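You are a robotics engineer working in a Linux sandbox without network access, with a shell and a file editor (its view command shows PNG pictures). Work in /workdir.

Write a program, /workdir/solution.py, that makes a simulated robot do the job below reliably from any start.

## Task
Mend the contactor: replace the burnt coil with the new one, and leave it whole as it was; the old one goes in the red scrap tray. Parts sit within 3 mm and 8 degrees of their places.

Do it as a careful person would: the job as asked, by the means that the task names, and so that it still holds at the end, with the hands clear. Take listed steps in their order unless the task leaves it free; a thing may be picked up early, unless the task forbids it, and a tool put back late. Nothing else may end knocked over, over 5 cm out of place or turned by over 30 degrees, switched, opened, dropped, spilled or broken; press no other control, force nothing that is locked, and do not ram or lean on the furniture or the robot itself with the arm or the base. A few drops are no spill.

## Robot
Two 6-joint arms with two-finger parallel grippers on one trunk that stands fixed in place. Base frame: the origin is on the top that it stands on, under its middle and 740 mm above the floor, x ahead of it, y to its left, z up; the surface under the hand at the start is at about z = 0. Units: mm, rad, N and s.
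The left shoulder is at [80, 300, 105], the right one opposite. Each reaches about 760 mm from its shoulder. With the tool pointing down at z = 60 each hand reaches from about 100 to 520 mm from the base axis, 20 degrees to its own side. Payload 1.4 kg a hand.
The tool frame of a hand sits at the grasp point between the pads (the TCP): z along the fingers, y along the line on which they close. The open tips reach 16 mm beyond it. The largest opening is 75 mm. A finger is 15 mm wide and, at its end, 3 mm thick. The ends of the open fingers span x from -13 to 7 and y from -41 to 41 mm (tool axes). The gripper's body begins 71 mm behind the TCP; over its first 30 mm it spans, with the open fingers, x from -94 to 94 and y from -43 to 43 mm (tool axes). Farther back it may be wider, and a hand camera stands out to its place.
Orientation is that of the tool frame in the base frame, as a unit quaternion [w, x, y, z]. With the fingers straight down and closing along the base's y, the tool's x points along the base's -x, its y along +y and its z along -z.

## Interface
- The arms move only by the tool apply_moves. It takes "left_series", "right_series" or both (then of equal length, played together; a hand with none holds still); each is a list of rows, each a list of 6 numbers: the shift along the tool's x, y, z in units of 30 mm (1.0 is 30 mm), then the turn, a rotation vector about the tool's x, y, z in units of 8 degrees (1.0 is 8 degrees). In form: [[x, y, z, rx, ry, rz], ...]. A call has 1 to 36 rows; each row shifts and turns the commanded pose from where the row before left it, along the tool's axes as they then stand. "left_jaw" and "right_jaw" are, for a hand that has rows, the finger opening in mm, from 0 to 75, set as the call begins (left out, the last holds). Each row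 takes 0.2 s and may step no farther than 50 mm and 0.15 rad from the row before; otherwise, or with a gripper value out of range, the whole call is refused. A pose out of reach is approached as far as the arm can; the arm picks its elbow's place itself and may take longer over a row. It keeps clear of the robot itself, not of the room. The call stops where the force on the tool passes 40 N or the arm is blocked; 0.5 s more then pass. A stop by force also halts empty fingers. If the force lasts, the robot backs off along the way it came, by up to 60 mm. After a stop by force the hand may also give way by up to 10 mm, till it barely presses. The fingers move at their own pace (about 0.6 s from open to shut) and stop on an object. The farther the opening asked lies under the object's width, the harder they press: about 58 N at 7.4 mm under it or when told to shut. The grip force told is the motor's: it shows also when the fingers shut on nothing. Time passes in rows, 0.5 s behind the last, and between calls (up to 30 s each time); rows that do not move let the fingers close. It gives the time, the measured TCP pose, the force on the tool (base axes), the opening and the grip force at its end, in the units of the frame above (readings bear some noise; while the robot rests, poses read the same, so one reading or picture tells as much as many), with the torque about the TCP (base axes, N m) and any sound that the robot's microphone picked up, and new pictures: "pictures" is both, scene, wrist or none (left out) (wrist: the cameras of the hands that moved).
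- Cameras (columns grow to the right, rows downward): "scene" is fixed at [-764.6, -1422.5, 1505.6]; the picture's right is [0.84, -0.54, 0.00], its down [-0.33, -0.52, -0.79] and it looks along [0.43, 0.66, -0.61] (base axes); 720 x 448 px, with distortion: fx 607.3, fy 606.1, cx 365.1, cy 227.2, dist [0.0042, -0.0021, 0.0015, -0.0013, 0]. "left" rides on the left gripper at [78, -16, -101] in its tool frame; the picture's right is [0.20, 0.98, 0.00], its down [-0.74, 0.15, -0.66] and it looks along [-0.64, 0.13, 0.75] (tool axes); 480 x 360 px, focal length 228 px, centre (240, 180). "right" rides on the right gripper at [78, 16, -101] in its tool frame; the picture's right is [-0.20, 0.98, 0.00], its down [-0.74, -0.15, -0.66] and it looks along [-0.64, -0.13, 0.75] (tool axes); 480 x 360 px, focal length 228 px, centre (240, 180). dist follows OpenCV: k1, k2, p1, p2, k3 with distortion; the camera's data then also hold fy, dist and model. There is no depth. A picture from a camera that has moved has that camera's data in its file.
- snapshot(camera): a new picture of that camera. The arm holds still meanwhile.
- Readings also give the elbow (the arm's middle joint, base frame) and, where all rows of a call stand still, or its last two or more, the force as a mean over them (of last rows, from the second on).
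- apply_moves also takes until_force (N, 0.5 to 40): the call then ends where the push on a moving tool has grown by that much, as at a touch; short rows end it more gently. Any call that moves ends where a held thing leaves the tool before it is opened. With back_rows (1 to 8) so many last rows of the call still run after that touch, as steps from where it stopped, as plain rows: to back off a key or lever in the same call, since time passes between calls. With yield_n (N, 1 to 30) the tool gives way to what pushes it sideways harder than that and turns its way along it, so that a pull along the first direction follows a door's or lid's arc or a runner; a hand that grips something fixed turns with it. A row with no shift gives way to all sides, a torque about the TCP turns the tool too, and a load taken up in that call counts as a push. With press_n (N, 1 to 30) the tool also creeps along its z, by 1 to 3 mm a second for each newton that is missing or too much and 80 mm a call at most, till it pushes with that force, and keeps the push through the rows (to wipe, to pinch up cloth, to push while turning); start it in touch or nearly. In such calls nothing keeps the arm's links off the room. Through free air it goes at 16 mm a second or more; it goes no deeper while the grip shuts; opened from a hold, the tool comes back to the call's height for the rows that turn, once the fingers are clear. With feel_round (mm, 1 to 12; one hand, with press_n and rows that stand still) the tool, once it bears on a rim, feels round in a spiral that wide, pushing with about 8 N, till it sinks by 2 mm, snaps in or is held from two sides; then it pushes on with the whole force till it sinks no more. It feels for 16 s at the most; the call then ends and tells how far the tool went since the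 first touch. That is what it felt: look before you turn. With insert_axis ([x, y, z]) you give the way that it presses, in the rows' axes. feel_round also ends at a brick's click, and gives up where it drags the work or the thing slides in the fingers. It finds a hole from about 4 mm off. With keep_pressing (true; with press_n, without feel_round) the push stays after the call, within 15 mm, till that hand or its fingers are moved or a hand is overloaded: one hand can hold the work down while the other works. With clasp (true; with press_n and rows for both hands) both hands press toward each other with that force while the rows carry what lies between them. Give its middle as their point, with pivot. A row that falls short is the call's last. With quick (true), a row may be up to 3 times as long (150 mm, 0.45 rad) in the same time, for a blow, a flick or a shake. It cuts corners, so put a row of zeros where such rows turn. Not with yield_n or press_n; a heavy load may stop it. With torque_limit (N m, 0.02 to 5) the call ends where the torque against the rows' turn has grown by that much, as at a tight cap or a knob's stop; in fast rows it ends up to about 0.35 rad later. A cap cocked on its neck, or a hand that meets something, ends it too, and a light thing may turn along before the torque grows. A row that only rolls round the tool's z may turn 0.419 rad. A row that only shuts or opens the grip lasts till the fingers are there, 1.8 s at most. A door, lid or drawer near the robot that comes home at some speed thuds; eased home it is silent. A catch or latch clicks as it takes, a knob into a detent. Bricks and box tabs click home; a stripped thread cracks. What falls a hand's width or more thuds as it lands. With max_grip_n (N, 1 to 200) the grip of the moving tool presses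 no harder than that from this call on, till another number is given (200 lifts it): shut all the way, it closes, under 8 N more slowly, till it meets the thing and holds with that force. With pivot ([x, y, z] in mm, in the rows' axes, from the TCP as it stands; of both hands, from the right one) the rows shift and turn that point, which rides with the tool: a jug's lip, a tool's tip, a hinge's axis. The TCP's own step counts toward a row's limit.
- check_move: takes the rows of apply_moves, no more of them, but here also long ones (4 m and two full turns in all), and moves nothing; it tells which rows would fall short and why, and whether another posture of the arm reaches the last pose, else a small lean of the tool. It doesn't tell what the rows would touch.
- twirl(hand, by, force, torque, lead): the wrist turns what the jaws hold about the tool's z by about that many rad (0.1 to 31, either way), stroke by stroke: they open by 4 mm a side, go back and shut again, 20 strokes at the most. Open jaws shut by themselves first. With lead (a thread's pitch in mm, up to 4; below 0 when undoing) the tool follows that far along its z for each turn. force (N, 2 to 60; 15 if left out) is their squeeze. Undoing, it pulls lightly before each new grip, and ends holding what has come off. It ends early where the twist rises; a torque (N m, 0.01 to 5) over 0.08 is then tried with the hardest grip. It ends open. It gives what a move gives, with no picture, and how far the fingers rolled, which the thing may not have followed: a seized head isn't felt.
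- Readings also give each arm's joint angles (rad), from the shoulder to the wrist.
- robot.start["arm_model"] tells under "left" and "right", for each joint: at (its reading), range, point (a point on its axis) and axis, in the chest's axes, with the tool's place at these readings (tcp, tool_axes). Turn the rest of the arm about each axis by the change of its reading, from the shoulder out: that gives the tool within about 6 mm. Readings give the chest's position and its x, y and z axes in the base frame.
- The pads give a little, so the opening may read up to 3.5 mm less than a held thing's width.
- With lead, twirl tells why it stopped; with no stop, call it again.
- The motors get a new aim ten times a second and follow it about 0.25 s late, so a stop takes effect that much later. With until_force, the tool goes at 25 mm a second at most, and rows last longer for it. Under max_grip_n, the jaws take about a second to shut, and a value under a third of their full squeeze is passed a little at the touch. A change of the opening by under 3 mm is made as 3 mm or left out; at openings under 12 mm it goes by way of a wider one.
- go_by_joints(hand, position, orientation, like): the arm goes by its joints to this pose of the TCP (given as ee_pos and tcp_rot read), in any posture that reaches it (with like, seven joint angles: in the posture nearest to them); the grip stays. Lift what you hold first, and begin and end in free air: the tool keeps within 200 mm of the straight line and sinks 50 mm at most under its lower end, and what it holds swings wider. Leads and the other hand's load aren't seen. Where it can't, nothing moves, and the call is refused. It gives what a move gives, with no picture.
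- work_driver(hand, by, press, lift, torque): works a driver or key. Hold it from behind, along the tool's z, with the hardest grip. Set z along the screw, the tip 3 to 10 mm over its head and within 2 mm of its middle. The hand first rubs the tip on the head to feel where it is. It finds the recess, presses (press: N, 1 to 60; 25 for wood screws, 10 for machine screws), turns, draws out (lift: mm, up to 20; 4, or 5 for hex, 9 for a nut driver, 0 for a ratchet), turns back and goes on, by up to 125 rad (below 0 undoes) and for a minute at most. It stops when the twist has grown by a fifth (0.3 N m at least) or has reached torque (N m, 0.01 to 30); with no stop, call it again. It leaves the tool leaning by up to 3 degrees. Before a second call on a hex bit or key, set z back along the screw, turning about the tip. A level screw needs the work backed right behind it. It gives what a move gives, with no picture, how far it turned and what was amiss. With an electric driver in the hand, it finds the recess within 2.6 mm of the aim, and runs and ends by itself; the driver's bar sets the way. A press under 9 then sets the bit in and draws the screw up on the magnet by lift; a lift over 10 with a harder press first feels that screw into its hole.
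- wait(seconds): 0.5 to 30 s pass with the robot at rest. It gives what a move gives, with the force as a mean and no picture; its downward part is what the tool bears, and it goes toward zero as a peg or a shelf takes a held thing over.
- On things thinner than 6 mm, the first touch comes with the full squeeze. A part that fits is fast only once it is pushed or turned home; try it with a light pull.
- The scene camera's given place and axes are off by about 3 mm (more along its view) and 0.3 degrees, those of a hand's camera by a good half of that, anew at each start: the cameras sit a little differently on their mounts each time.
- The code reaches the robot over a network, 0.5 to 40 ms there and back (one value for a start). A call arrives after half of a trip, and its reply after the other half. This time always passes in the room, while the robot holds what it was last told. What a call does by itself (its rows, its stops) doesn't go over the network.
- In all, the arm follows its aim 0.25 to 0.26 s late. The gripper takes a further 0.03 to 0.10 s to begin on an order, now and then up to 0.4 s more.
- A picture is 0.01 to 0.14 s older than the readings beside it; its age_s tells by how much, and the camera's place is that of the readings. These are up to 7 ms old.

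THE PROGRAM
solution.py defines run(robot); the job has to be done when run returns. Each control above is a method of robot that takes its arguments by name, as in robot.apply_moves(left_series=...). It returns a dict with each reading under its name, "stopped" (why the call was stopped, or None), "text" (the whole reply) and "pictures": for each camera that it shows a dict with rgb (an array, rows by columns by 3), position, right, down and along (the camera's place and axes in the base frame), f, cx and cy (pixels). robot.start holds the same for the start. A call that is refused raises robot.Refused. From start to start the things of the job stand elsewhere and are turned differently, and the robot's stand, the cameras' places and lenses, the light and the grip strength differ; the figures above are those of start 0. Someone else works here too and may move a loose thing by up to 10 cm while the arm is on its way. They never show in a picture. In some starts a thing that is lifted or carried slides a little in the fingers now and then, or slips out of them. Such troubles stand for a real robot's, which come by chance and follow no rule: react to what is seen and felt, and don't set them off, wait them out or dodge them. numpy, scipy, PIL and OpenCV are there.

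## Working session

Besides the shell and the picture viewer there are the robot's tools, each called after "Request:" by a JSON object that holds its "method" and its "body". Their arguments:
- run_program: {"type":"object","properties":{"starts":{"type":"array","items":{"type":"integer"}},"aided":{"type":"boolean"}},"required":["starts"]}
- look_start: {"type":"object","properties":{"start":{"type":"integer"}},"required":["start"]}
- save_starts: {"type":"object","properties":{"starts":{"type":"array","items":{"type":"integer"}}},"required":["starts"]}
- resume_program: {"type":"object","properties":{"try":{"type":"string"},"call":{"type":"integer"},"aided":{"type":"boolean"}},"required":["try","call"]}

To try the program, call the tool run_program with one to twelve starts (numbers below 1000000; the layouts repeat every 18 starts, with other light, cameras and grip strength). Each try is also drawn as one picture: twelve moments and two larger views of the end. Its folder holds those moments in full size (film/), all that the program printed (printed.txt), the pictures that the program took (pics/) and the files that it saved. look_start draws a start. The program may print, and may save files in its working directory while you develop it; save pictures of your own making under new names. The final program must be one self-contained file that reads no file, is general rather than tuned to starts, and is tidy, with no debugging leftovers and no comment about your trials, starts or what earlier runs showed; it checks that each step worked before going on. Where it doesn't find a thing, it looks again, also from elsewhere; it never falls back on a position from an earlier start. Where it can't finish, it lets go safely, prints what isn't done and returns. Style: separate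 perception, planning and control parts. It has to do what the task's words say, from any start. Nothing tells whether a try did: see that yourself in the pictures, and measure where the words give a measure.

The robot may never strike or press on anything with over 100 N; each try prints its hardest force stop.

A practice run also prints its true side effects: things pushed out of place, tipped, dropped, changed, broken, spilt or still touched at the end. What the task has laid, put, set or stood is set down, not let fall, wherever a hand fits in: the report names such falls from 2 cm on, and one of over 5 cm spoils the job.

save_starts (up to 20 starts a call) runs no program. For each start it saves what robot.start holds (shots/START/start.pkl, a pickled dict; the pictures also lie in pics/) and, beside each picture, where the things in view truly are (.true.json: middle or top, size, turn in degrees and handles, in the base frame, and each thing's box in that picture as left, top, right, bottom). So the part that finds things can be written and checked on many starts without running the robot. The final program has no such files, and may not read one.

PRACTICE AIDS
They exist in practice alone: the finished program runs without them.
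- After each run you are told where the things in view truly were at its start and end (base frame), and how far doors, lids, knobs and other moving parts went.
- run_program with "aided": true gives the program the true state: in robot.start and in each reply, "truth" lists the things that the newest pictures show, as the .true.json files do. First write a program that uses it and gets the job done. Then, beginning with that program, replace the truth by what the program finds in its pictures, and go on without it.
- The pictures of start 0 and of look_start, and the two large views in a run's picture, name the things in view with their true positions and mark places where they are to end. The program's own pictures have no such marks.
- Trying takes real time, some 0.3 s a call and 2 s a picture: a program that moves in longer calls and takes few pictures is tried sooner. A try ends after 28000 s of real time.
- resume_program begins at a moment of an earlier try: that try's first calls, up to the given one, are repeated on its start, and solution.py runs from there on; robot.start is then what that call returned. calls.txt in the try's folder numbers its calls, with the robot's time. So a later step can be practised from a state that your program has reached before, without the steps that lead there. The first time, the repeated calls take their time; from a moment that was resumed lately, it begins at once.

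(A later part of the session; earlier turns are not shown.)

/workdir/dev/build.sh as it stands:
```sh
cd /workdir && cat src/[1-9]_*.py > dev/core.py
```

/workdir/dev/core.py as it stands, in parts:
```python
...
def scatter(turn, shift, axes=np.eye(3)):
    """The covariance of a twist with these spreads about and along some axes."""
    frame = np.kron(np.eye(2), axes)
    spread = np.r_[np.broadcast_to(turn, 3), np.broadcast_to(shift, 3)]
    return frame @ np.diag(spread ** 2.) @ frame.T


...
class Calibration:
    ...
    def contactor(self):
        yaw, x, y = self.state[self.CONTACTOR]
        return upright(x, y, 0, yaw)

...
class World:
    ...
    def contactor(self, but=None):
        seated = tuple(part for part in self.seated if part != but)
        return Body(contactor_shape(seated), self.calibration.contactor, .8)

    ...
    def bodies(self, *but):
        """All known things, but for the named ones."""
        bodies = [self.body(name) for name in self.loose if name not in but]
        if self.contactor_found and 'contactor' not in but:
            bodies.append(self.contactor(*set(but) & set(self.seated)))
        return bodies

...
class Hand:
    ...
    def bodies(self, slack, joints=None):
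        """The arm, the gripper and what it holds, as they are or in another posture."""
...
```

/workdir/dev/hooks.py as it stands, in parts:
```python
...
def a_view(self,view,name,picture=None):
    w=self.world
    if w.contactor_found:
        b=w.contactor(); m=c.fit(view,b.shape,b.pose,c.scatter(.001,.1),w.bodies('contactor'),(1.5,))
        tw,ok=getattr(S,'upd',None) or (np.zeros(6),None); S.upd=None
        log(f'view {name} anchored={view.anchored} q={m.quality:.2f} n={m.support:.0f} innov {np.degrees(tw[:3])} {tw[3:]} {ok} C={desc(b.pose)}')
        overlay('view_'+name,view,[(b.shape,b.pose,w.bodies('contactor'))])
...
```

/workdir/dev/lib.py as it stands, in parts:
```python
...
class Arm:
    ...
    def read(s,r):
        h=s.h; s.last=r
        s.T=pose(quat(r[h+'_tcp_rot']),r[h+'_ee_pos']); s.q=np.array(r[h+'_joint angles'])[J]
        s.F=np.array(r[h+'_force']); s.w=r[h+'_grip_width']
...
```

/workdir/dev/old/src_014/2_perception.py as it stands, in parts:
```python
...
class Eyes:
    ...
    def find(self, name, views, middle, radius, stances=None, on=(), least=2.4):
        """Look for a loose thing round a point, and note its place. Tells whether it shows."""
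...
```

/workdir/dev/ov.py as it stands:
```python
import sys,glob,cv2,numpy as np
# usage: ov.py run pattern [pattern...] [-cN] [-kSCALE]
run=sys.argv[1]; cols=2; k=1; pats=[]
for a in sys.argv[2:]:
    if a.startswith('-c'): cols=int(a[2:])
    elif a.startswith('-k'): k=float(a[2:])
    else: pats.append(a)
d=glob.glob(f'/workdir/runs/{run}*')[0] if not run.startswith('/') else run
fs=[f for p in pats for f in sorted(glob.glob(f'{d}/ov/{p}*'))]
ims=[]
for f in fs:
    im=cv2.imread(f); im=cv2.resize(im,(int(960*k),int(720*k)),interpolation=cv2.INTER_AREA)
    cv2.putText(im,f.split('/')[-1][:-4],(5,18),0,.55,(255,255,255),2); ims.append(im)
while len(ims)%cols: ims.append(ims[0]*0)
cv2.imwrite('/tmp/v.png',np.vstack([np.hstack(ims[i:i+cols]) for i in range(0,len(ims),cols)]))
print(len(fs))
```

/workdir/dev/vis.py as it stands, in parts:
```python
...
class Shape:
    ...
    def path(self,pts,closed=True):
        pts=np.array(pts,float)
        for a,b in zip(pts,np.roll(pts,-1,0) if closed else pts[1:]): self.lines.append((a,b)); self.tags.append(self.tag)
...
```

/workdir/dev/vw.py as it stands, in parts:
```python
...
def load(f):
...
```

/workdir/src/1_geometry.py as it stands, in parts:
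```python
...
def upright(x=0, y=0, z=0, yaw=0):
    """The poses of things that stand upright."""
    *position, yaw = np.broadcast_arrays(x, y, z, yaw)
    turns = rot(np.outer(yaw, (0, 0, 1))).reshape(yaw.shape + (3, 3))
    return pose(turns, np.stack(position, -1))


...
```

```bash
cd /workdir && awk '/> fit_in/{n++} n>=4' runs/023_start8/log.txt | grep -E "view |held |> sink|HEARD" | sed -E 's/ +/ /g; s/ t ?[0-9.]+\]/]/; s/anchored=/a=/' | cut -c1-190 | head -70
```

```text
[204] view right a=True q=0.88 n=62 innov [-0.84 0.61 -0.17] [-4.3 -5.15 -1.51] True mah 3/213 q0=0.89 C=[ 257.68 -105.3 0. ] yaw 45.2 tilt 0.0
[204] held cover True q 0.61 n 554 change [-0.39 -0.27 -0.07] [ 1.27 -2.38 0.28] rel [ 7.17 3.39 122.84] [0.86 0.69 0.35] ERR [ 4.9 -0.1 1.9] yaw 0.4
[207] view right a=True q=0.84 n=76 innov [-0.19 -0.1 0.07] [ 0.47 -1.32 -0.23] True mah 4/177 q0=0.83 C=[ 257.67 -105.32 0. ] yaw 45.2 tilt 0.0
[207] held cover True q 0.59 n 556 change [-0.01 -0.02 -0.04] [ 0.01 -0.02 -0. ] rel [ -0.39 1.96 116.61] [ 0.73 0.9 -0.03] ERR [ 5.2 -0.7 1.7] yaw -0.0
[209] view right a=True q=0.84 n=78 innov [-0.07 -0.04 0.1 ] [-0.11 -0.2 -0.4 ] True mah 0/181 q0=0.84 C=[ 257.67 -105.32 0. ] yaw 45.2 tilt 0.0
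[209] held cover True q 0.58 n 556 change [ 0. -0. -0.] [ 0. -0. 0.] rel [ -0.29 2.03 116.78] [ 0.75 0.86 -0.05] ERR [ 5.3 -0.7 1.8] yaw -0.0
[211] view right a=True q=0.84 n=79 innov [-0.07 -0.11 0.05] [ 0.29 -0.25 0.18] True mah 1/189 q0=0.85 C=[ 257.66 -105.32 0. ] yaw 45.2 tilt 0.0
[211] held cover True q 0.58 n 556 change [-0.01 0.02 0.01] [-0. 0. -0.04] rel [ -0.45 1.02 118.42] [ 0.47 0.51 -0.12] ERR [ 5.6 -0.8 2.5] yaw -0.1
[211] > sink 47 right
[213] view right a=True q=0.74 n=115 innov [ 0.09 -0.14 0.26] [-0.57 1. -0.45] True mah 4/131 q0=0.75 C=[ 257.63 -105.32 0. ] yaw 45.2 tilt 0.0
[213] held cover True q 0.61 n 556 change [ 0.02 -0.03 0.01] [-0.02 -0.03 0.05] rel [-3.61 0.82 70.68] [0.39 0.81 0.09] ERR [ 4.8 -0.2 1.7] yaw 0.1
[215] view right a=True q=0.77 n=114 innov [ 0.1 -0.09 0.05] [-0.47 -0.25 -0.03] True mah 0/154 q0=0.79 C=[ 257.64 -105.32 0. ] yaw 45.2 tilt 0.0
[215] held cover True q 0.61 n 556 change [-0.02 0.02 -0.02] [-0.01 -0.02 -0.02] rel [-0.7 0.68 70.92] [ 0.4 0.17 -0.03] ERR [ 5.8 -0.3 2. ] yaw -0.0
[217] view right a=True q=0.78 n=113 innov [ 0.09 -0.09 0.06] [-0.25 0.33 0.28] True mah 1/156 q0=0.79 C=[ 257.63 -105.33 0. ] yaw 45.2 tilt 0.0
[217] held cover True q 0.62 n 556 change [0.01 0.01 0.01] [-0.02 0. 0.01] rel [-0.99 0.43 71.25] [0.39 0.09 0.11] ERR [ 5.4 -0.6 2.3] yaw 0.1
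[219] view right a=True q=0.79 n=110 innov [ 0.08 -0.03 -0.06] [-0.4 -0.54 -0.05] True mah 0/153 q0=0.79 C=[ 257.63 -105.33 0. ] yaw 45.2 tilt 0.0
[219] held cover True q 0.62 n 554 change [ 0. -0.03 0.01] [ 0.02 0.01 -0.01] rel [ 1.38 0.43 70.76] [ 0.36 -0.33 0.55] ERR [ 4.7 -0.6 1.8] yaw -0.5
[221] view right a=True q=0.79 n=111 innov [ 0.22 -0.11 -0.01] [-0.01 0.37 0.38] True mah 1/166 q0=0.81 C=[ 257.65 -105.32 0. ] yaw 45.2 tilt 0.0
[221] held cover True q 0.62 n 556 change [0.02 0.01 0.03] [0.01 0.02 0.01] rel [ 0.5 -0.22 69.99] [ 0.38 -0.14 -0.15] ERR [ 5.3 -1.2 2. ] yaw -0.1
[221] > sink 19 right
[224] view right a=True q=0.78 n=114 innov [ 0.14 -0.09 0.13] [-0.44 0.11 0.04] True mah 1/156 q0=0.79 C=[ 257.65 -105.33 0. ] yaw 45.2 tilt 0.0
[224] held cover True q 0.62 n 554 change [ 0.01 -0.01 -0.03] [ 0.01 -0.01 -0. ] rel [ 0.82 1.22 69.48] [ 0.45 -0.6 0.07] ERR [5.3 0.2 1.5] yaw 0.1
[226] view right a=True q=0.78 n=112 innov [ 0.14 -0.05 0.12] [-0.72 0.23 0.01] True mah 3/151 q0=0.79 C=[ 257.64 -105.33 0. ] yaw 45.2 tilt 0.0
[226] held cover True q 0.62 n 554 change [0. 0. 0.] [ 0. 0. -0.01] rel [ 0.94 1.18 69.49] [ 0.4 -0.61 0.1 ] ERR [5.4 0.2 1.5] yaw 0.1
[228] view right a=True q=0.79 n=112 innov [ 0.19 -0.01 0.03] [-0.56 -0.16 0.04] True mah 1/160 q0=0.80 C=[ 257.65 -105.33 0. ] yaw 45.2 tilt 0.0
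[228] held cover True q 0.62 n 554 change [0.01 0. 0. ] [-0. 0.01 -0. ] rel [ 0.73 -0.2 69.27] [ 0.23 -0.86 -0.04] ERR [ 5. -1.1 2.3] yaw -0.0
[230] view right a=True q=0.78 n=113 innov [ 0. -0.11 -0.04] [ 0.13 -1.07 -0.4 ] True mah 4/158 q0=0.80 C=[ 257.65 -105.33 0. ] yaw 45.2 tilt 0.0
[230] held cover True q 0.62 n 554 change [-0.02 -0.02 -0. ] [ 0.02 -0.01 0. ] rel [ 1.18 0.86 69.84] [ 0.26 -0.15 0.24] ERR [ 6. -0. 1.9] yaw 0.2
[232] view right a=True q=0.78 n=112 innov [ 0.15 -0.15 0.08] [-0.05 -0.44 0.44] True mah 1/152 q0=0.79 C=[ 257.65 -105.33 0. ] yaw 45.2 tilt 0.0
[232] held cover True q 0.62 n 554 change [ 0.01 -0. -0. ] [ 0. -0. 0.01] rel [ 1.24 0.9 70.1 ] [ 0.26 -0.23 0.32] ERR [ 6. -0. 2.1] yaw 0.3
[234] view right a=True q=0.80 n=112 innov [ 0.13 -0.12 -0.02] [-0.13 -0.02 0.14] True mah 0/160 q0=0.80 C=[ 257.65 -105.33 0. ] yaw 45.2 tilt 0.0
[234] held cover True q 0.62 n 554 change [0.01 0.01 0.01] [-0. 0.01 0. ] rel [ 1.22 0.94 70.05] [ 0.29 -0.21 0.21] ERR [6. 0. 2.1] yaw 0.2
[236] view right a=True q=0.80 n=112 innov [ 0.13 -0.12 -0.03] [-0.09 -0.11 0.1 ] True mah 0/159 q0=0.80 C=[ 257.65 -105.33 0. ] yaw 45.2 tilt 0.0
[236] held cover True q 0.62 n 554 change [-0. 0. 0.01] [-0. -0. 0.] rel [ 1.22 0.93 70.03] [ 0.29 -0.2 0.21] ERR [6. 0. 2.1] yaw 0.2
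[238] view right a=True q=0.79 n=112 innov [ 0.11 -0.11 -0.03] [-0.11 -0.15 0.07] True mah 0/156 q0=0.79 C=[ 257.65 -105.33 0. ] yaw 45.2 tilt 0.0
[238] held cover True q 0.61 n 558 change [ 0. -0.01 -0.01] [ 0. -0. 0.] rel [ 1.25 0.93 70.04] [ 0.28 -0.21 0.2 ] ERR [6. 0. 2.1] yaw 0.2
[239] > sink 19 right
[242] view right a=True q=0.80 n=114 innov [ 0.09 -0.14 -0.18] [ 0.34 -0.52 -0.15] True mah 1/161 q0=0.80 C=[ 257.66 -105.32 0. ] yaw 45.2 tilt 0.0
[242] held cover True q 0.63 n 554 change [ 0.02 -0. -0.01] [ 0. -0. 0.02] rel [ 1.56 0.92 68.89] [ 0.2 -1.52 0.12] ERR [ 6. -0.6 1.9] yaw 0.1
[244] view right a=True q=0.77 n=115 innov [ 0.21 -0.14 -0.01] [-0.06 0.47 0.3 ] True mah 1/154 q0=0.79 C=[ 257.65 -105.33 0. ] yaw 45.2 tilt 0.0
[244] held cover True q 0.62 n 554 change [0.01 0.01 0. ] [-0.01 -0. 0. ] rel [ 1.44 1.16 68.72] [ 0.18 -1.63 0.2 ] ERR [ 5.8 -0.4 1.8] yaw 0.2
[246] view right a=True q=0.79 n=114 innov [ 0.09 -0.15 0.04] [ 0.1 -0.2 0.04] True mah 0/162 q0=0.80 C=[ 257.66 -105.32 0. ] yaw 45.2 tilt 0.0
[246] held cover True q 0.62 n 554 change [-0. 0. 0.01] [-0. 0. -0.] rel [ 1.59 1.16 69.16] [ 0.1 -1.04 0.23] ERR [5.7 0.4 2.2] yaw 0.2
[248] view right a=True q=0.79 n=113 innov [ 0.13 -0.14 -0.04] [ 0.06 -0.13 0.09] True mah 0/157 q0=0.80 C=[ 257.66 -105.32 0. ] yaw 45.2 tilt 0.0
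[248] held cover True q 0.62 n 554 change [-0.01 -0.01 0. ] [ 0. -0. -0.] rel [ 1.74 1.13 69.61] [-0.07 -0.45 0.31] ERR [ 5.6 -0.2 1.7] yaw 0.3
[250] view right a=True q=0.79 n=113 innov [ 0.13 -0.13 0.04] [0.11 0.17 0.22] True mah 0/161 q0=0.80 C=[ 257.66 -105.32 0. ] yaw 45.2 tilt 0.0
[250] held cover True q 0.62 n 554 change [ 0. -0.01 0.03] [-0. 0.01 -0.01] rel [ 0.6 0.17 69.9 ] [-0.3 -0.57 0.07] ERR [5.8 0.4 1.9] yaw 0.1
[252] view right a=True q=0.74 n=119 innov [ 0.15 -0.09 0.04] [-0.22 0.86 0.07] True mah 3/143 q0=0.77 C=[ 257.65 -105.31 0. ] yaw 45.2 tilt 0.0
[252] held cover True q 0.63 n 554 change [-0. 0. -0.04] [ 0.02 -0.02 0.01] rel [-2.28 0.9 69.85] [-0.18 -0.53 0.03] ERR [ 5.8 -0.4 1.9] yaw 0.0
[254] view right a=True q=0.78 n=113 innov [ 0.2 -0.01 0.1 ] [-0.66 0.52 0.05] True mah 4/156 q0=0.79 C=[ 257.66 -105.32 0. ] yaw 45.2 tilt 0.0
[254] held cover True q 0.61 n 554 change [-0.01 0. 0.01] [ 0. 0.01 -0.02] rel [-0.86 -0.52 69.69] [-0.45 -0.73 -0.1 ] ERR [ 5.6 -1.6 1.7] yaw -0.1
[254] > sink 19 right
[257] view right a=True q=0.79 n=113 innov [ 0.14 -0.06 -0.12] [ 0.58 -0.25 0.17] True mah 1/162 q0=0.80 C=[ 257.65 -105.32 0. ] yaw 45.2 tilt 0.0
[257] held cover True q 0.62 n 554 change [ 0.02 -0.01 0. ] [0. 0. 0.01] rel [ 0.07 -0.55 68.72] [-0.39 -1.28 -0.02] ERR [ 4.7 -1.7 1.8] yaw -0.0
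[259] view right a=True q=0.79 n=113 innov [ 0.09 0.01 -0.07] [-0.16 -0.42 0.03] True mah 0/156 q0=0.79 C=[ 257.65 -105.32 0. ] yaw 45.2 tilt 0.0
[259] held cover True q 0.62 n 554 change [ 0. -0.01 -0.01] [ 0. -0. -0.] rel [ 0.6 -0.72 68.82] [-0.32 -1.43 0.02] ERR [ 5.9 -1.2 1.9] yaw 0.0
[261] view right a=True q=0.79 n=113 innov [-0.06 0.05 -0.12] [-0.59 -1.24 -0.48] True mah 2/160 q0=0.80 C=[ 257.64 -105.34 0. ] yaw 45.2 tilt 0.0
[261] held cover True q 0.62 n 554 change [-0. 0. 0.02] [-0.04 -0. 0.01] rel [ 0.4 -0.46 69.76] [-0.29 -0.3 -0.27] ERR [ 5.8 -1.7 1.8] yaw -0.3
[263] view right a=True q=0.78 n=113 innov [ 0.12 -0.08 -0.02] [0.07 0.03 0.33] True mah 0/150 q0=0.78 C=[ 257.64 -105.34 0. ] yaw 45.2 tilt 0.0
[263] held cover True q 0.62 n 554 change [0.01 0.01 0.01] [-0.01 0. 0.01] rel [-1.11 -0.03 70.25] [-0.16 -0.14 -0.66] ERR [ 5.9 -1.3 2.3] yaw -0.7
[265] view right a=True q=0.73 n=121 innov [ 0.1 -0.16 0.03] [0.3 0.27 0.34] True mah 0/131 q0=0.75 C=[ 257.64 -105.34 0. ] yaw 45.2 tilt 0.0
[265] held cover True q 0.63 n 554 change [-0. 0. -0.02] [ 0.01 -0.01 -0.01] rel [-3.28 0.64 70.11] [ 0.01 -0.02 -0.42] ERR [ 5.9 -1.5 2.2] yaw -0.4
[267] view right a=True q=0.73 n=121 innov [-0.01 -0.17 -0.12] [ 0.72 -0.51 -0.04] True mah 4/130 q0=0.75 C=[ 257.67 -105.32 0. ] yaw 45.2 tilt 0.0
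[267] held cover True q 0.62 n 554 change [0.01 0. 0.01] [0.02 0.03 0.01] rel [-3.32 1.28 70.18] [ 0.08 -0.02 0.19] ERR [ 5.9 -0.9 2.2] yaw 0.2
[269] view right a=True q=0.73 n=118 innov [-0.01 -0.19 -0.22] [ 0.91 -0.06 0.03] True mah 4/129 q0=0.74 C=[ 257.66 -105.31 0. ] yaw 45.2 tilt 0.0
[269] held cover True q 0.62 n 554 change [0. 0. 0.01] [-0. 0.01 -0. ] rel [-3. 1.15 70.22] [ 0.03 -0.1 0.27] ERR [ 5.4 -0.3 2.3] yaw -0.7
[271] view right a=True q=0.75 n=118 innov [-0.01 -0.13 -0.13] [-0.09 -0.09 0. ] True mah 0/137 q0=0.76 C=[ 257.66 -105.3 0. ] yaw 45.2 tilt 0.0
[271] held cover True q 0.62 n 554 change [-0. 0. 0.] [-0. -0. 0.01] rel [-2.93 1.24 70.3 ] [ 0.03 -0.12 0.3 ] ERR [ 5.5 -0.2 2.3] yaw -0.7
[272] > sink 19 right
[275] view right a=True q=0.73 n=121 innov [ 0.09 -0.05 -0.01] [-0.29 0.36 -0.11] True mah 1/126 q0=0.74 C=[ 257.66 -105.3 0. ] yaw 45.2 tilt 0.0
```

```bash
cd /workdir && python dev/ov.py 023_start8 204_view 204_held 221_view 221_held; ls runs/023_start8/ov | sed -n '/^19/,/^21/p' | head -20
```

```text
4
190_seated_contact_carrier.jpg
190_view_right.jpg
194_loc_cover_24.jpg
194_view_right.jpg
197_refine_cover.jpg
197_view_right.jpg
204_held_cover.jpg
204_view_right.jpg
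207_held_cover.jpg
207_view_right.jpg
209_held_cover.jpg
209_view_right.jpg
211_held_cover.jpg
```

View /tmp/v.png

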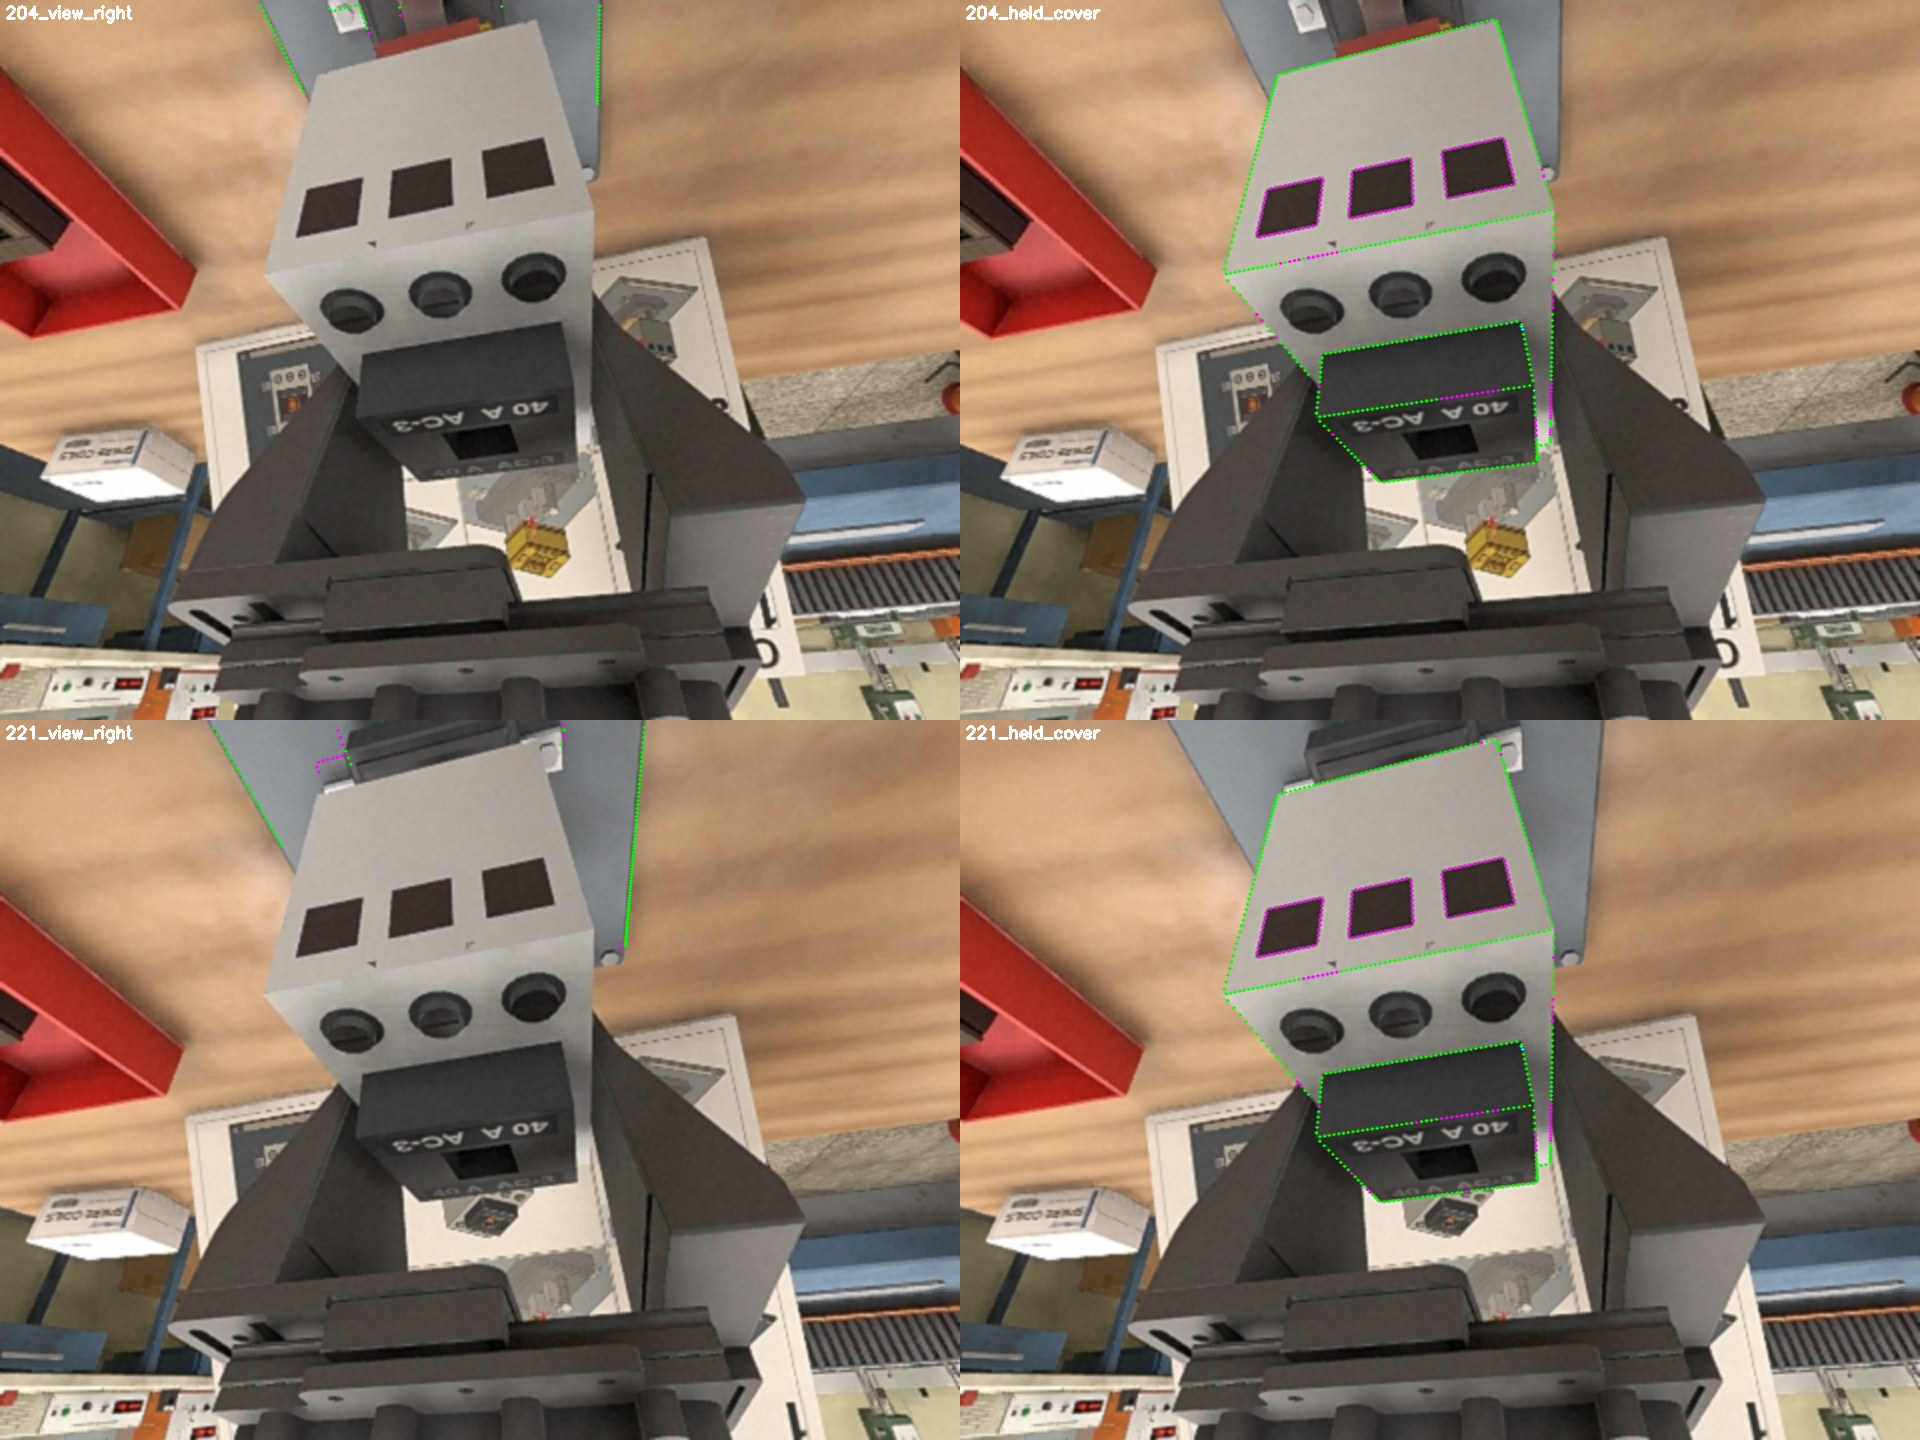

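```bash
cd /workdir && sh dev/build.sh && cat dev/vw.py && cat > dev/t.py <<'EOF'
import sys,glob,re; sys.path.insert(0,'/workdir/dev')
import numpy as np, core as c, vw
np.set_printoptions(precision=2,suppress=True,linewidth=200)
for run in sorted(glob.glob('/workdir/runs/023_*')):
    k=0
    for f in sorted(glob.glob(run+'/vw/*.pkl')):
        d=vw.load(f) if hasattr(vw,'load') else None
        break
    break
print(dir(vw))
EOF
python dev/t.py
```

```text
"""load saved views"""
import sys,pickle,glob,types; sys.path.insert(0,'/workdir/dev')
import numpy as np, cv2, core as c
NAMES={'cover':'contactor cover','armature':'steel armature','scrap tray':'red scrap tray','leaflet':'contactor leaflet'}
def load(f):
    d=pickle.load(open(f,'rb')); pic=dict(d['pic']); pic['rgb']=cv2.imdecode(pic.pop('png'),1)
    bl=[]
    for planes,mats,T,slack,names in d['blockers']:
        sh=c.SHAPES[names[0]] if names else types.SimpleNamespace(planes=planes,materials=mats)
        bl.append(c.Body(sh,T,slack))
    v=c.View(pic,d['camera'],bl,d['doubt']); v.anchored=d['anchored']; v.side=f.split('_')[-1][:-4]
    w=d['world']
    for k,val in vars(c.World()).items():
        if not hasattr(w,k): setattr(w,k,val)
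    return v,w,d['hands'],d['truth']
def hand(hs,side):
    T,op,load,lp=hs[side]; return types.SimpleNamespace(pose=T,opening=op,load=load,load_pose=lp,side=side)
['NAMES', '__builtins__', '__cached__', '__doc__', '__file__', '__loader__', '__name__', '__package__', '__spec__', '__warningregistry__', 'c', 'cv2', 'glob', 'hand', 'load', 'np', 'pickle', 'sys', 'types']
```

```bash
cd /workdir && export OMP_NUM_THREADS=1 OPENBLAS_NUM_THREADS=1 && cat > dev/t.py <<'EOF'
import sys,glob,re; sys.path.insert(0,'/workdir/dev')
import numpy as np, core as c, vw
np.set_printoptions(precision=2,suppress=True,linewidth=200)
for run in sorted(glob.glob('/workdir/runs/023_*')):
    log=open(run+'/log.txt').read().split('\n')
    ns=[int(l[1:4]) for l in log if 'held cover' in l and l[1:4].strip().isdigit() and int(l[1:4])>120]
    errs={int(l[1:4]):l[l.find('ERR'):] for l in log if 'held cover' in l}
    for n in ns[:1]+ns[3:4]+ns[5:6]:
        f=glob.glob(f'{run}/vw/{n:03d}_*.pkl')[0]
        v,w,hs,tr=vw.load(f); shape,frame,_=w.contactor(); others=w.bodies('contactor')
        out=[]
        for dx in (-8,-4,0,4,8):
            m=c.fit(v,shape,frame@c.upright(dx),2*c.scatter(.004,1.),others)
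            rel=(c.inv(frame)@m.pose)[:3,3]
            out.append(f'{m.quality:.2f}/{m.support:.0f}@{rel[0]:+.1f}')
        print(run[-8:],n,errs[n][:24],' '.join(out))
EOF
python dev/t.py
```

```text
3_start0 461 ERR [ 0.3 -0.  -0.5] yaw 0.87/62@-8.2 0.93/66@-3.4 0.91/66@-0.5 0.80/68@+3.7 0.78/68@+7.9
3_start0 468 ERR [ 1.5 -0.   0.1] yaw 0.88/117@-8.1 0.87/115@-4.7 0.90/114@-0.2 0.91/108@+2.8 0.87/107@+6.7
3_start0 472 ERR [0.2 0.6 0.3] yaw 0. 0.81/147@-8.2 0.83/144@-4.0 0.87/148@+0.1 0.72/158@+4.3 0.75/141@+8.2
_start10 195 ERR [ 1.1 -0.5 -0.8] yaw 0.91/56@-8.1 0.89/59@-3.8 0.93/59@-0.2 0.90/58@+4.0 0.85/60@+7.9
_start10 201 ERR [ 2.3  0.5 -0.1] yaw 0.88/111@-7.2 0.89/110@-3.4 0.89/110@+0.1 0.94/100@+4.0 0.90/102@+7.8
_start10 205 ERR [ 0.2  0.3 -0.1] yaw 0.83/143@-8.2 0.85/137@-3.9 0.89/135@-0.1 0.79/145@+4.1 0.77/129@+8.1
_start13 192 ERR [ 0.5  0.3 -0.3] yaw 0.76/76@-8.2 0.87/76@-3.1 0.88/79@-0.5 0.78/79@+3.7 0.75/74@+8.0
_start13 199 ERR [ 0.4  0.3 -0.1] yaw 0.86/117@-8.5 0.86/117@-4.1 0.92/108@+0.0 0.85/109@+4.1 0.79/109@+7.9
_start13 203 ERR [ 0.4  0.6 -0.4] yaw 0.79/144@-8.2 0.80/142@-4.2 0.86/144@+0.0 0.70/159@+4.2 0.74/137@+8.0
_start14 284 ERR [-0.3 -0.5 -1.2] yaw 0.79/83@-7.8 0.80/90@-4.1 0.81/91@-0.1 0.78/86@+3.7 0.71/87@+7.7
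_start14 290 ERR [ 0.2 -0.1  0.3] yaw 0.72/152@-8.4 0.69/163@-3.5 0.84/174@+0.1 0.71/158@+4.2 0.78/146@+8.8
_start15 176 ERR [-0.5  0.2 -1.5] yaw 0.83/90@-7.6 0.83/91@-3.4 0.89/90@+0.0 0.77/87@+3.6 0.80/75@+8.6
_start15 182 ERR [-0.2 -0.2 -0.8] yaw 0.82/114@-7.7 0.82/119@-2.4 0.91/127@+0.1 0.84/143@+3.6 0.67/141@+7.7
_start15 186 ERR [-0.1 -0.1  1.3] yaw 0.67/172@-7.5 0.68/186@-5.1 0.85/195@-0.0 0.78/162@+5.5 0.78/162@+7.1
_start17 231 ERR [ 0.4 -0.6 -0.7] yaw 0.68/80@-8.4 0.67/85@-3.7 0.80/85@-0.0 0.67/83@+3.8 0.70/70@+7.6
_start17 242 ERR [-0.7 -0.2  1.4] yaw 0.70/120@-8.4 0.69/124@-4.2 0.74/139@+0.1 0.72/151@+4.9 0.57/152@+7.8
_start17 246 ERR [-1.5  0.2  1.8] yaw 0.72/114@-8.5 0.74/110@-4.1 0.78/114@+0.0 0.75/124@+4.8 0.62/136@+7.6
3_start3 308 ERR [ 1.6 -0.3 -0.3] yaw 0.88/55@-7.8 0.89/55@-4.2 0.95/53@-0.1 0.93/54@+3.2 0.89/53@+7.8
3_start3 316 ERR [ 2.2 -0.1 -0.5] yaw 0.91/103@-7.4 0.89/106@-3.4 0.94/101@+0.2 0.93/96@+4.0 0.89/99@+7.6
3_start3 320 ERR [-0.6 -0.1  0.5] yaw 0.81/140@-7.8 0.83/132@-3.2 0.89/127@+0.2 0.76/139@+4.3 0.79/119@+8.1
3_start5 190 ERR [ 0.8  0.7 -1.9] yaw 0.75/68@-8.1 0.76/70@-3.8 0.76/77@-0.3 0.66/82@+4.0 0.61/82@+7.9
3_start5 196 ERR [ 0.1  0.3 -0.9] yaw 0.71/118@-8.6 0.70/119@-3.7 0.76/113@-0.0 0.70/111@+3.9 0.64/116@+8.0
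3_start5 200 ERR [-0.3  0.5 -0.1] yaw 0.67/144@-8.3 0.62/154@-3.6 0.74/163@+0.1 0.62/142@+4.1 0.65/144@+7.4
3_start6 195 ERR [ 0.3  0.2 -0.8] yaw 0.87/61@-8.0 0.86/63@-4.0 0.92/63@-0.3 0.87/64@+2.8 0.77/67@+7.9
3_start6 201 ERR [-0.2  0.3 -0.2] yaw 0.88/116@-8.9 0.89/114@-3.8 0.94/108@-0.2 0.88/109@+3.8 0.84/103@+7.6
3_start6 205 ERR [-0.3 -0.4 -0.3] yaw 0.81/145@-8.0 0.80/146@-3.8 0.87/151@+0.2 0.81/135@+4.4 0.77/139@+8.3
3_start8 204 ERR [ 4.9 -0.1  1.9] yaw 0.93/52@-8.0 0.92/53@-4.0 0.89/60@-0.2 0.82/69@+4.2 0.89/69@+8.4
3_start8 211 ERR [ 5.6 -0.8  2.5] yaw 0.83/82@-6.3 0.80/83@-3.8 0.85/79@-0.0 0.83/78@+4.3 0.92/72@+7.7
3_start8 215 ERR [ 5.8 -0.3  2. ] yaw 0.76/112@-7.9 0.78/111@-3.6 0.79/111@-0.2 0.82/114@+3.3 0.85/134@+8.1
```

```bash
cd /workdir && awk '/> fit_in/{n++} n==3' runs/023_start3/log.txt | grep -E "held |> sink|HEARD|> line_up" | sed -E 's/ +/ /g; s/ t ?[0-9.]+\]/]/; s/change.*rel/rel/; s/held contact carrier True//' | cut -c1-150 | head -60
```

```text
[197] > line_up 26 2.5 left
[198]  q 0.57 n 280 rel [ 0.64 -0.54 101.01] [ 0.29 -0.61 -0.09] ERR [ 0.4 0.4 -0.7] yaw -0.1
[198] > sink 12 left
[199] > line_up 12 0.9 left
[200]  q 0.58 n 280 rel [ 0.74 1.59 82.32] [ 0.12 0.06 -0.1 ] ERR [-1.2 -0.4 -1.4] yaw -0.1
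[202]  q 0.59 n 282 rel [ 0.01 0.75 82.67] [-0.22 0.17 0.18] ERR [-0.9 -0.2 -1.1] yaw 0.2
[202] > sink 0 left
[207]  q 0.59 n 280 rel [-0.06 0.7 80.83] [-0.18 0.03 0.18] ERR [-1.1 -0.2 -0.9] yaw 0.2
[208] > line_up 12 0.9 left
[209]  q 0.60 n 282 rel [ 0.07 0.67 84.23] [-0.17 0.11 0.19] ERR [-0.9 -0.3 -0.5] yaw 0.2
[211]  q 0.58 n 282 rel [ 2.82 -0.92 89.19] [-0.4 -0.42 -0.15] ERR [-1.3 0.2 -1.6] yaw -0.1
[213]  q 0.59 n 278 rel [ 1.44 0.46 88.55] [ 0.44 0.41 -0.13] ERR [-1.4 -0.7 -1.2] yaw -0.1
[215]  q 0.58 n 278 rel [ 3.93 -0.87 89.5 ] [-0.06 0.02 -0.01] ERR [-0.1 0.1 -1.2] yaw -0.0
[217]  q 0.59 n 280 rel [ 0.84 0.66 87.86] [ 0.39 0.6 -0.17] ERR [-1. -0.5 -1.9] yaw -0.2
[219]  q 0.59 n 278 rel [ 3.44 -1.54 88.89] [0.27 0.31 0.12] ERR [-0.5 -0.6 -1.9] yaw 0.1
[221]  q 0.57 n 282 rel [ 4.02 -1.65 90.18] [-0.19 -0.29 0.12] ERR [-1.1 -0.6 -1.6] yaw 0.1
[222] > sink 0 left
[226]  q 0.60 n 282 rel [ 3.52 -1.1 77.85] [-0.55 -0.66 -0.1 ] ERR [-0.7 0.1 -0.9] yaw -0.1
[227] > line_up 12 0.9 left
[228]  q 0.58 n 278 rel [ 5.01 -1.47 80.12] [-0.74 -0.73 0.04] ERR [-0.2 -0.2 -0.6] yaw 0.0
[231]  q 0.59 n 280 rel [-0.76 -0.7 84.17] [ 0.01 -0.13 0.05] ERR [-0.8 0.3 -1.6] yaw 0.0
[233]  q 0.60 n 278 rel [-1.15 0.61 86.4 ] [ 0.3 -0.06 0.38] ERR [-0.2 -0.5 -1.3] yaw 0.4
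[235]  q 0.60 n 278 rel [-1.31 -0.51 87.73] [0.06 0.06 0.15] ERR [-1.3 -0.5 -1. ] yaw 0.2
[235] > sink 0 left
[239]  q 0.60 n 280 rel [-0.56 1.33 75.4 ] [ 0.14 -0.58 -0.37] ERR [-0.8 0.3 -1.4] yaw -0.4
[243] > line_up 12 0.9 left
[244]  q 0.58 n 279 rel [ 1.53 0.62 85.13] [-0.03 -0.81 -0.4 ] ERR [ 0.3 -0.4 -0.6] yaw -0.4
[246]  q 0.58 n 278 rel [ 0.98 -0.01 85.21] [-0.09 -0.7 -0.19] ERR [-0.3 0. -1.5] yaw -0.2
[246] > sink 0 left
[250]  q 0.61 n 274 rel [ 1.51 2.63 74.97] [ 0.07 -0.41 0.23] ERR [ 0.4 -0.4 -0.8] yaw 0.2
[253] > line_up 12 0.9 left
[254]  q 0.60 n 280 rel [-0.15 2.9 83.36] [0.59 0.02 0.04] ERR [-1.1 -0.3 -1.4] yaw 0.0
[256]  q 0.59 n 282 rel [ 0.56 0.7 82.02] [0.26 0.14 0.01] ERR [-1.4 -0.4 -1.7] yaw 0.0
[258]  q 0.58 n 278 rel [ 2.33 -1.97 82.83] [-0.36 -0.12 0.01] ERR [-0.7 0.1 -0.9] yaw 0.0
[260]  q 0.59 n 283 rel [ 1.81 -1.47 82.83] [-0.21 -0.12 -0.01] ERR [-1.2 -0.4 -0.9] yaw -0.0
[262]  q 0.59 n 280 rel [ 0.81 -0.54 82.8 ] [0.01 0.11 0.01] ERR [-1.2 -0.5 -1. ] yaw 0.0
[262] > sink 0 left
[267]  q 0.58 n 278 rel [ 2.81 -2.36 77.86] [-1.01 -0.85 0.01] ERR [-1.5 -0. -0.9] yaw 0.0
[268] > line_up 12 0.9 left
[269]  q 0.58 n 280 rel [ 3.99 -2.27 78.31] [-1.11 -0.94 0.09] ERR [-0.3 0.1 -0.4] yaw 0.1
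[271]  q 0.60 n 282 rel [ 1.96 -3.7 82.2 ] [-0.77 -0.11 -0.21] ERR [-1.1 -0.4 -1.6] yaw -0.2
[273]  q 0.60 n 279 rel [ 2.23 -1.31 82.36] [-0.23 -0.11 -0.06] ERR [ 0.2 -0.2 -1.4] yaw -0.1
[275]  q 0.60 n 278 rel [ 1.61 -0.69 82.25] [-0.19 0.1 0.16] ERR [ 0.6 -0.6 -1.5] yaw 0.2
[275] > sink 0 left
[280]  q 0.58 n 280 rel [ 1.68 -1.13 77.52] [-0.82 -0.8 0.01] ERR [-0.6 0.2 -1.2] yaw 0.0
[282] > line_up 12 0.9 left
[283]  q 0.57 n 274 rel [ 3.58 -1.75 87.6 ] [-1.02 -1.03 -0. ] ERR [ 0.2 -0.4 -1.2] yaw 0.0
[285]  q 0.59 n 282 rel [-0.57 -0.16 86.48] [-0.05 -0.07 0.04] ERR [-0.6 -0.1 -1.3] yaw 0.0
[287]  q 0.59 n 279 rel [-0.99 -0.56 86.48] [-0.08 0.01 -0.05] ERR [-1. -0.5 -1.3] yaw -0.1
[287] > sink 0 left
[291]  q 0.61 n 280 rel [-0.6 0.09 70.77] [-0.18 -0.48 0.15] ERR [-0.8 0.2 -1. ] yaw 0.1
```

```bash
cd /workdir && grep -n -E "TROUBLE" runs/023_start1[34]/log.txt | cut -c1-170; cat runs/023_start13/printed.txt; awk '/> bring burnt/{n++} /> bring new/{n++} n==1' runs/023_start13/log.txt | sed -n '/> put_down/,$p' | grep -v snapshot | sed -E 's/ +/ /g; s/ t ?[0-9.]+\]/]/; s/ C=.*//' | cut -c1-190
```

```text
runs/023_start14/log.txt:127:[ 49 t 102.7]          TROUBLE Trouble('the contact carrier slipped out of the fingers')
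runs/023_start14/log.txt:237:[ 85 t 183.5]          TROUBLE Trouble('the armature does not show where it should')
runs/023_start14/log.txt:689:[230 t 436.7]          TROUBLE Trouble('the contact carrier slipped out of the fingers')
Done: the new coil is in, the contactor is whole, the burnt coil is in the scrap tray.
calls 217 time 391 cpu 71
[ 92] > put_down scrap tray right
[ 92] > carry right
[ 92] > travel right
[ 93] move right 23r d=[ 135.75 -181.08 19.92] -> [ 301.7 -222.6 82.9] F[-0.4 0.3 -1.3] w44.7 g44.2 
[ 94] view right anchored=False q=0.24 n=100 innov [0. 0. 0.] [0. 0. 0.] None
[ 94] held burnt coil False q 0.08 n 210 change [ 0. -0. 0.] [ 0. -0. 0.] rel [ 17.78 -272.49 65.02] [-1.72 -0.59 89.48] ERR [ 20.4 -36.3 -1.9] yaw 1.5
[ 94] > look_at scrap tray right
[ 94] locate scrap tray standing r24 merit 4.9 score 1.14 q 0.72 n 179 [ 345.63 -244.25 -4.77] yaw 0.7 tilt 0.8 up [-0.01 0.01 1. ] ERR [ 19.8 -26. -4.8] yaw -0.0 0.5s
[ 94] > carry right
[ 94] > travel right
[ 95] move right 6r d=[ 22.81 -22.2 -0.55] -> [ 323.1 -243.7 76.8] F[-2.4 -0.1 -1.4] w44.7 g44.4 
[ 96] view right anchored=False q=0.17 n=94 innov [0. 0. 0.] [0. 0. 0.] None
[ 96] held burnt coil False q 0.11 n 210 change [-0. -0. -0.] [-0. -0. 0.] rel [ 38.81 -297.26 58.6 ] [ 0.85 0.56 89.79] ERR [ 20. -37.3 -2.3] yaw 1.8
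[ 96] > look_at scrap tray right
[ 96] locate scrap tray standing r24 merit 4.9 score 1.08 q 0.68 n 339 [ 341.94 -225.12 -1.63] yaw 0.6 tilt 1.5 up [-0.01 0.03 1. ] ERR [16.2 -7.2 -1.6] yaw -0.1 0.5s
[ 96] > go 4
[ 97] move right 5r d=[-19.07 4.46 5.59] -> [ 319. -226. 76.1] F[ 1.1 -0.2 -0.4] w44.7 g44.4 
[ 97] > feel_down
[ 98] move right 15r d=[15.13 -2.51 55.81] {'until_force': 6} -> [ 317.9 -225. 22.6] F[0. 0.4 0.1] w44.7 g44.3 
[ 98] > bear_down
[ 99] move right 4r d=[ 0.89 -0.29 3.89] -> [ 317.9 -225. 19.1] F[ 0.7 1.1 -0.4] w44.7 g44.1 
[100] move right 4r d=[ 0.89 -0.29 3.89] -> [ 318.3 -224.9 18.4] F[ 0.8 -0.5 5. ] w44.7 g44.3 
[101] move right 4r d=[ 0.89 -0.29 3.89] -> [ 318.3 -224.9 18.3] F[ 0.5 -0.2 6.5] w44.7 g44.7 
[101] > release
[102] move right 5r d=[ -2.88 -1.66 -11.38] -> [ 318.5 -225.1 18.5] F[-1. -1.1 -0.4] w44.7 g43.6 
[103] move right 4r d=[0. 0. 0.] {'right_jaw': 63.0} -> [ 317.5 -225.2 18.8] F[-1.6 0.4 0.4] w62.7 g0.0 
[103] > rise 61.12988326597173
[103] > go 6 14
[104] move right 8r d=[-14.35 2.13 -63.34] -> [ 320.5 -224.8 80.2] F[-0.1 -0.7 -0.9] w62.7 g0.0 
[104] > look_at burnt coil right
[105] view right anchored=False q=0.33 n=124 innov [0. 0. 0.] [0. 0. 0.] None
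[105] locate burnt coil fallen r33 merit 3.9 score 1.23 q 0.52 n 178 [ 341.65 -195.93 4.75] yaw -91.3 tilt 5.5 up [-0.1 0.01 1. ] ERR [18. -8. 1.8] yaw -0.0 1.4s
```

```bash
cd /workdir && awk '/> bring burnt/{n++} /> put_down scrap/{n++} n==1' runs/023_start13/log.txt | grep -v snapshot | sed -E 's/ +/ /g; s/ t ?[0-9.]+\]/]/' | cut -c1-200; grep "view right" runs/023_start13/log.txt | head -8 | sed -E 's/ +/ /g'| cut -c1-200; python dev/ov.py 023_start13 094_view 094_held 094_loc 096_loc
```

```text
[ 77] > bring burnt coil scrap tray
[ 77] > take burnt coil scrap tray
[ 77] > approach burnt coil scrap tray
[ 77] > choose burnt coil scrap tray
[ 77] transfers ['burnt coil', 'scrap tray'] 11 plans 0.2s
[ 77] plan cost 2.7 right w46 grip-tilt 15 scrap tray target [ 323.24 -220.04 4.68] yaw 90.4 tilt 1.7
[ 77] plan cost 3.3 right w46 grip-tilt 20 scrap tray target [ 323.24 -220.04 4.68] yaw 90.4 tilt 1.7
[ 77] > feasible right
[ 77] > park
[ 77] > travel left
[ 78] move left 27r d=[ 254. 507.32 -204.97] -> [212.5 404.3 188.5] F[1.9 0.1 1.5] w37.5 g0.1 
[ 80] move right 4r d=[-0. 0. 0.] {'right_jaw': 64.0} -> [ 201.3 -405.1 172.4] F[1. 0.5 0.6] w63.9 g0.0 
[ 80] > travel right
[ 81] move right 23r d=[-105.53 450.03 88.19] -> [291. 44.4 89.5] F[-2.2 -2.9 -0.2] w63.9 g0.1 
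[ 81] > look_at burnt coil right
[ 82] view right anchored=True q=0.44 n=460 innov [-1.9 0.61 0.75] [-12.33 -9.58 11.69] True mah 42/54 q0=0.47 C=[302.51 51.44 0. ] yaw 0.8 tilt 0.0
[ 82] sits burnt coil True q 0.35 n 238 rel [ 0.41 -0.72 -0.3 ] [ 0.3 -1.15 -0.01] ERR [ 1.1 -1.8 -0.2] yaw -0.0
[ 82] > go 3
[ 83] move right 5r d=[13.48 -8.47 -5.98] -> [281.4 40.6 88. ] F[1.9 1.1 0.8] w63.9 g0.0 
[ 83] > feel_down
[ 84] move right 13r d=[ 9.7 5.03 45.28] {'until_force': 6} -> [281.5 39.2 49.9] F[-0.5 -1.4 0.4] w63.9 g0.1 
[ 85] view right anchored=True q=0.46 n=554 innov [ 0.33 0.32 -0.09] [-2.32 -0.95 -0.49] True mah 10/58 q0=0.47 C=[302.24 51.12 0. ] yaw 0.7 tilt 0.0
[ 85] > go 1.6
[ 85] > nudge
[ 86] move right 4r d=[ 4.29 -0.76 -2.54] -> [278.1 36.8 46.5] F[1. 1.1 0.5] w63.9 g0.1 
[ 86] > nudge
[ 87] move right 5r d=[-5.26 2.85 -4.17] -> [279.6 37.6 46.3] F[ 1.1 1.3 -0.7] w63.9 g0.0 
[ 87] > grasp burnt coil 46
[ 88] move right 4r d=[ 0. 0. -0.] {'right_jaw': 36.0} -> [278.5 35.7 49.1] F[-0.6 -0.5 -0.9] w44.7 g44.4 
[ 88] > rise 48.400000000000006 25
[ 88] > go 3 8
[ 89] move right 7r d=[ -4.24 -2.76 -27.27] -> [278.3 36.2 69.4] F[ 0.3 -0.9 -2.1] w44.7 g44.5 
[ 89] > nudge
[ 90] move right 4r d=[-2.54 1.27 1.99] -> [278.8 36.5 69.3] F[-0.5 -0.6 -2.4] w44.7 g43.9 
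[ 90] > nudge
[ 91] move right 4r d=[ 0.94 0.13 -0.21] -> [278.4 38.1 69.3] F[ 0.4 1.6 -1.2] w44.7 g44.1 
[ 91] > go 3 8
[ 92] move right 7r d=[ -5.55 -3.08 -22.56] -> [277.8 39.1 93.4] F[-2. -1.2 -2.5] w44.7 g44.3 
[ 5 t 8.8] view right anchored=True q=0.49 n=224 innov [-3.68 2.93 4.68] [-26.09 -2.56 -33.6 ] True mah 13/97 q0=0.66 C=[305.46 51.97 0. ] yaw 0.0 tilt 0.0
[ 82 t 164.3] view right anchored=True q=0.44 n=460 innov [-1.9 0.61 0.75] [-12.33 -9.58 11.69] True mah 42/54 q0=0.47 C=[302.51 51.44 0. ] yaw 0.8 tilt 0.0
[ 85 t 170.0] view right anchored=True q=0.46 n=554 innov [ 0.33 0.32 -0.09] [-2.32 -0.95 -0.49] True mah 10/58 q0=0.47 C=[302.24 51.12 0. ] yaw 0.7 tilt 0.0
[ 94 t 186.6] view right anchored=False q=0.24 n=100 innov [0. 0. 0.] [0. 0. 0.] None C=[302.24 51.12 0. ] yaw 0.7 tilt 0.0
[ 96 t 190.5] view right anchored=False q=0.17 n=94 innov [0. 0. 0.] [0. 0. 0.] None C=[302.24 51.12 0. ] yaw 0.7 tilt 0.0
[105 t 206.7] view right anchored=False q=0.33 n=124 innov [0. 0. 0.] [0. 0. 0.] None C=[302.24 51.12 0. ] yaw 0.7 tilt 0.0
4
```

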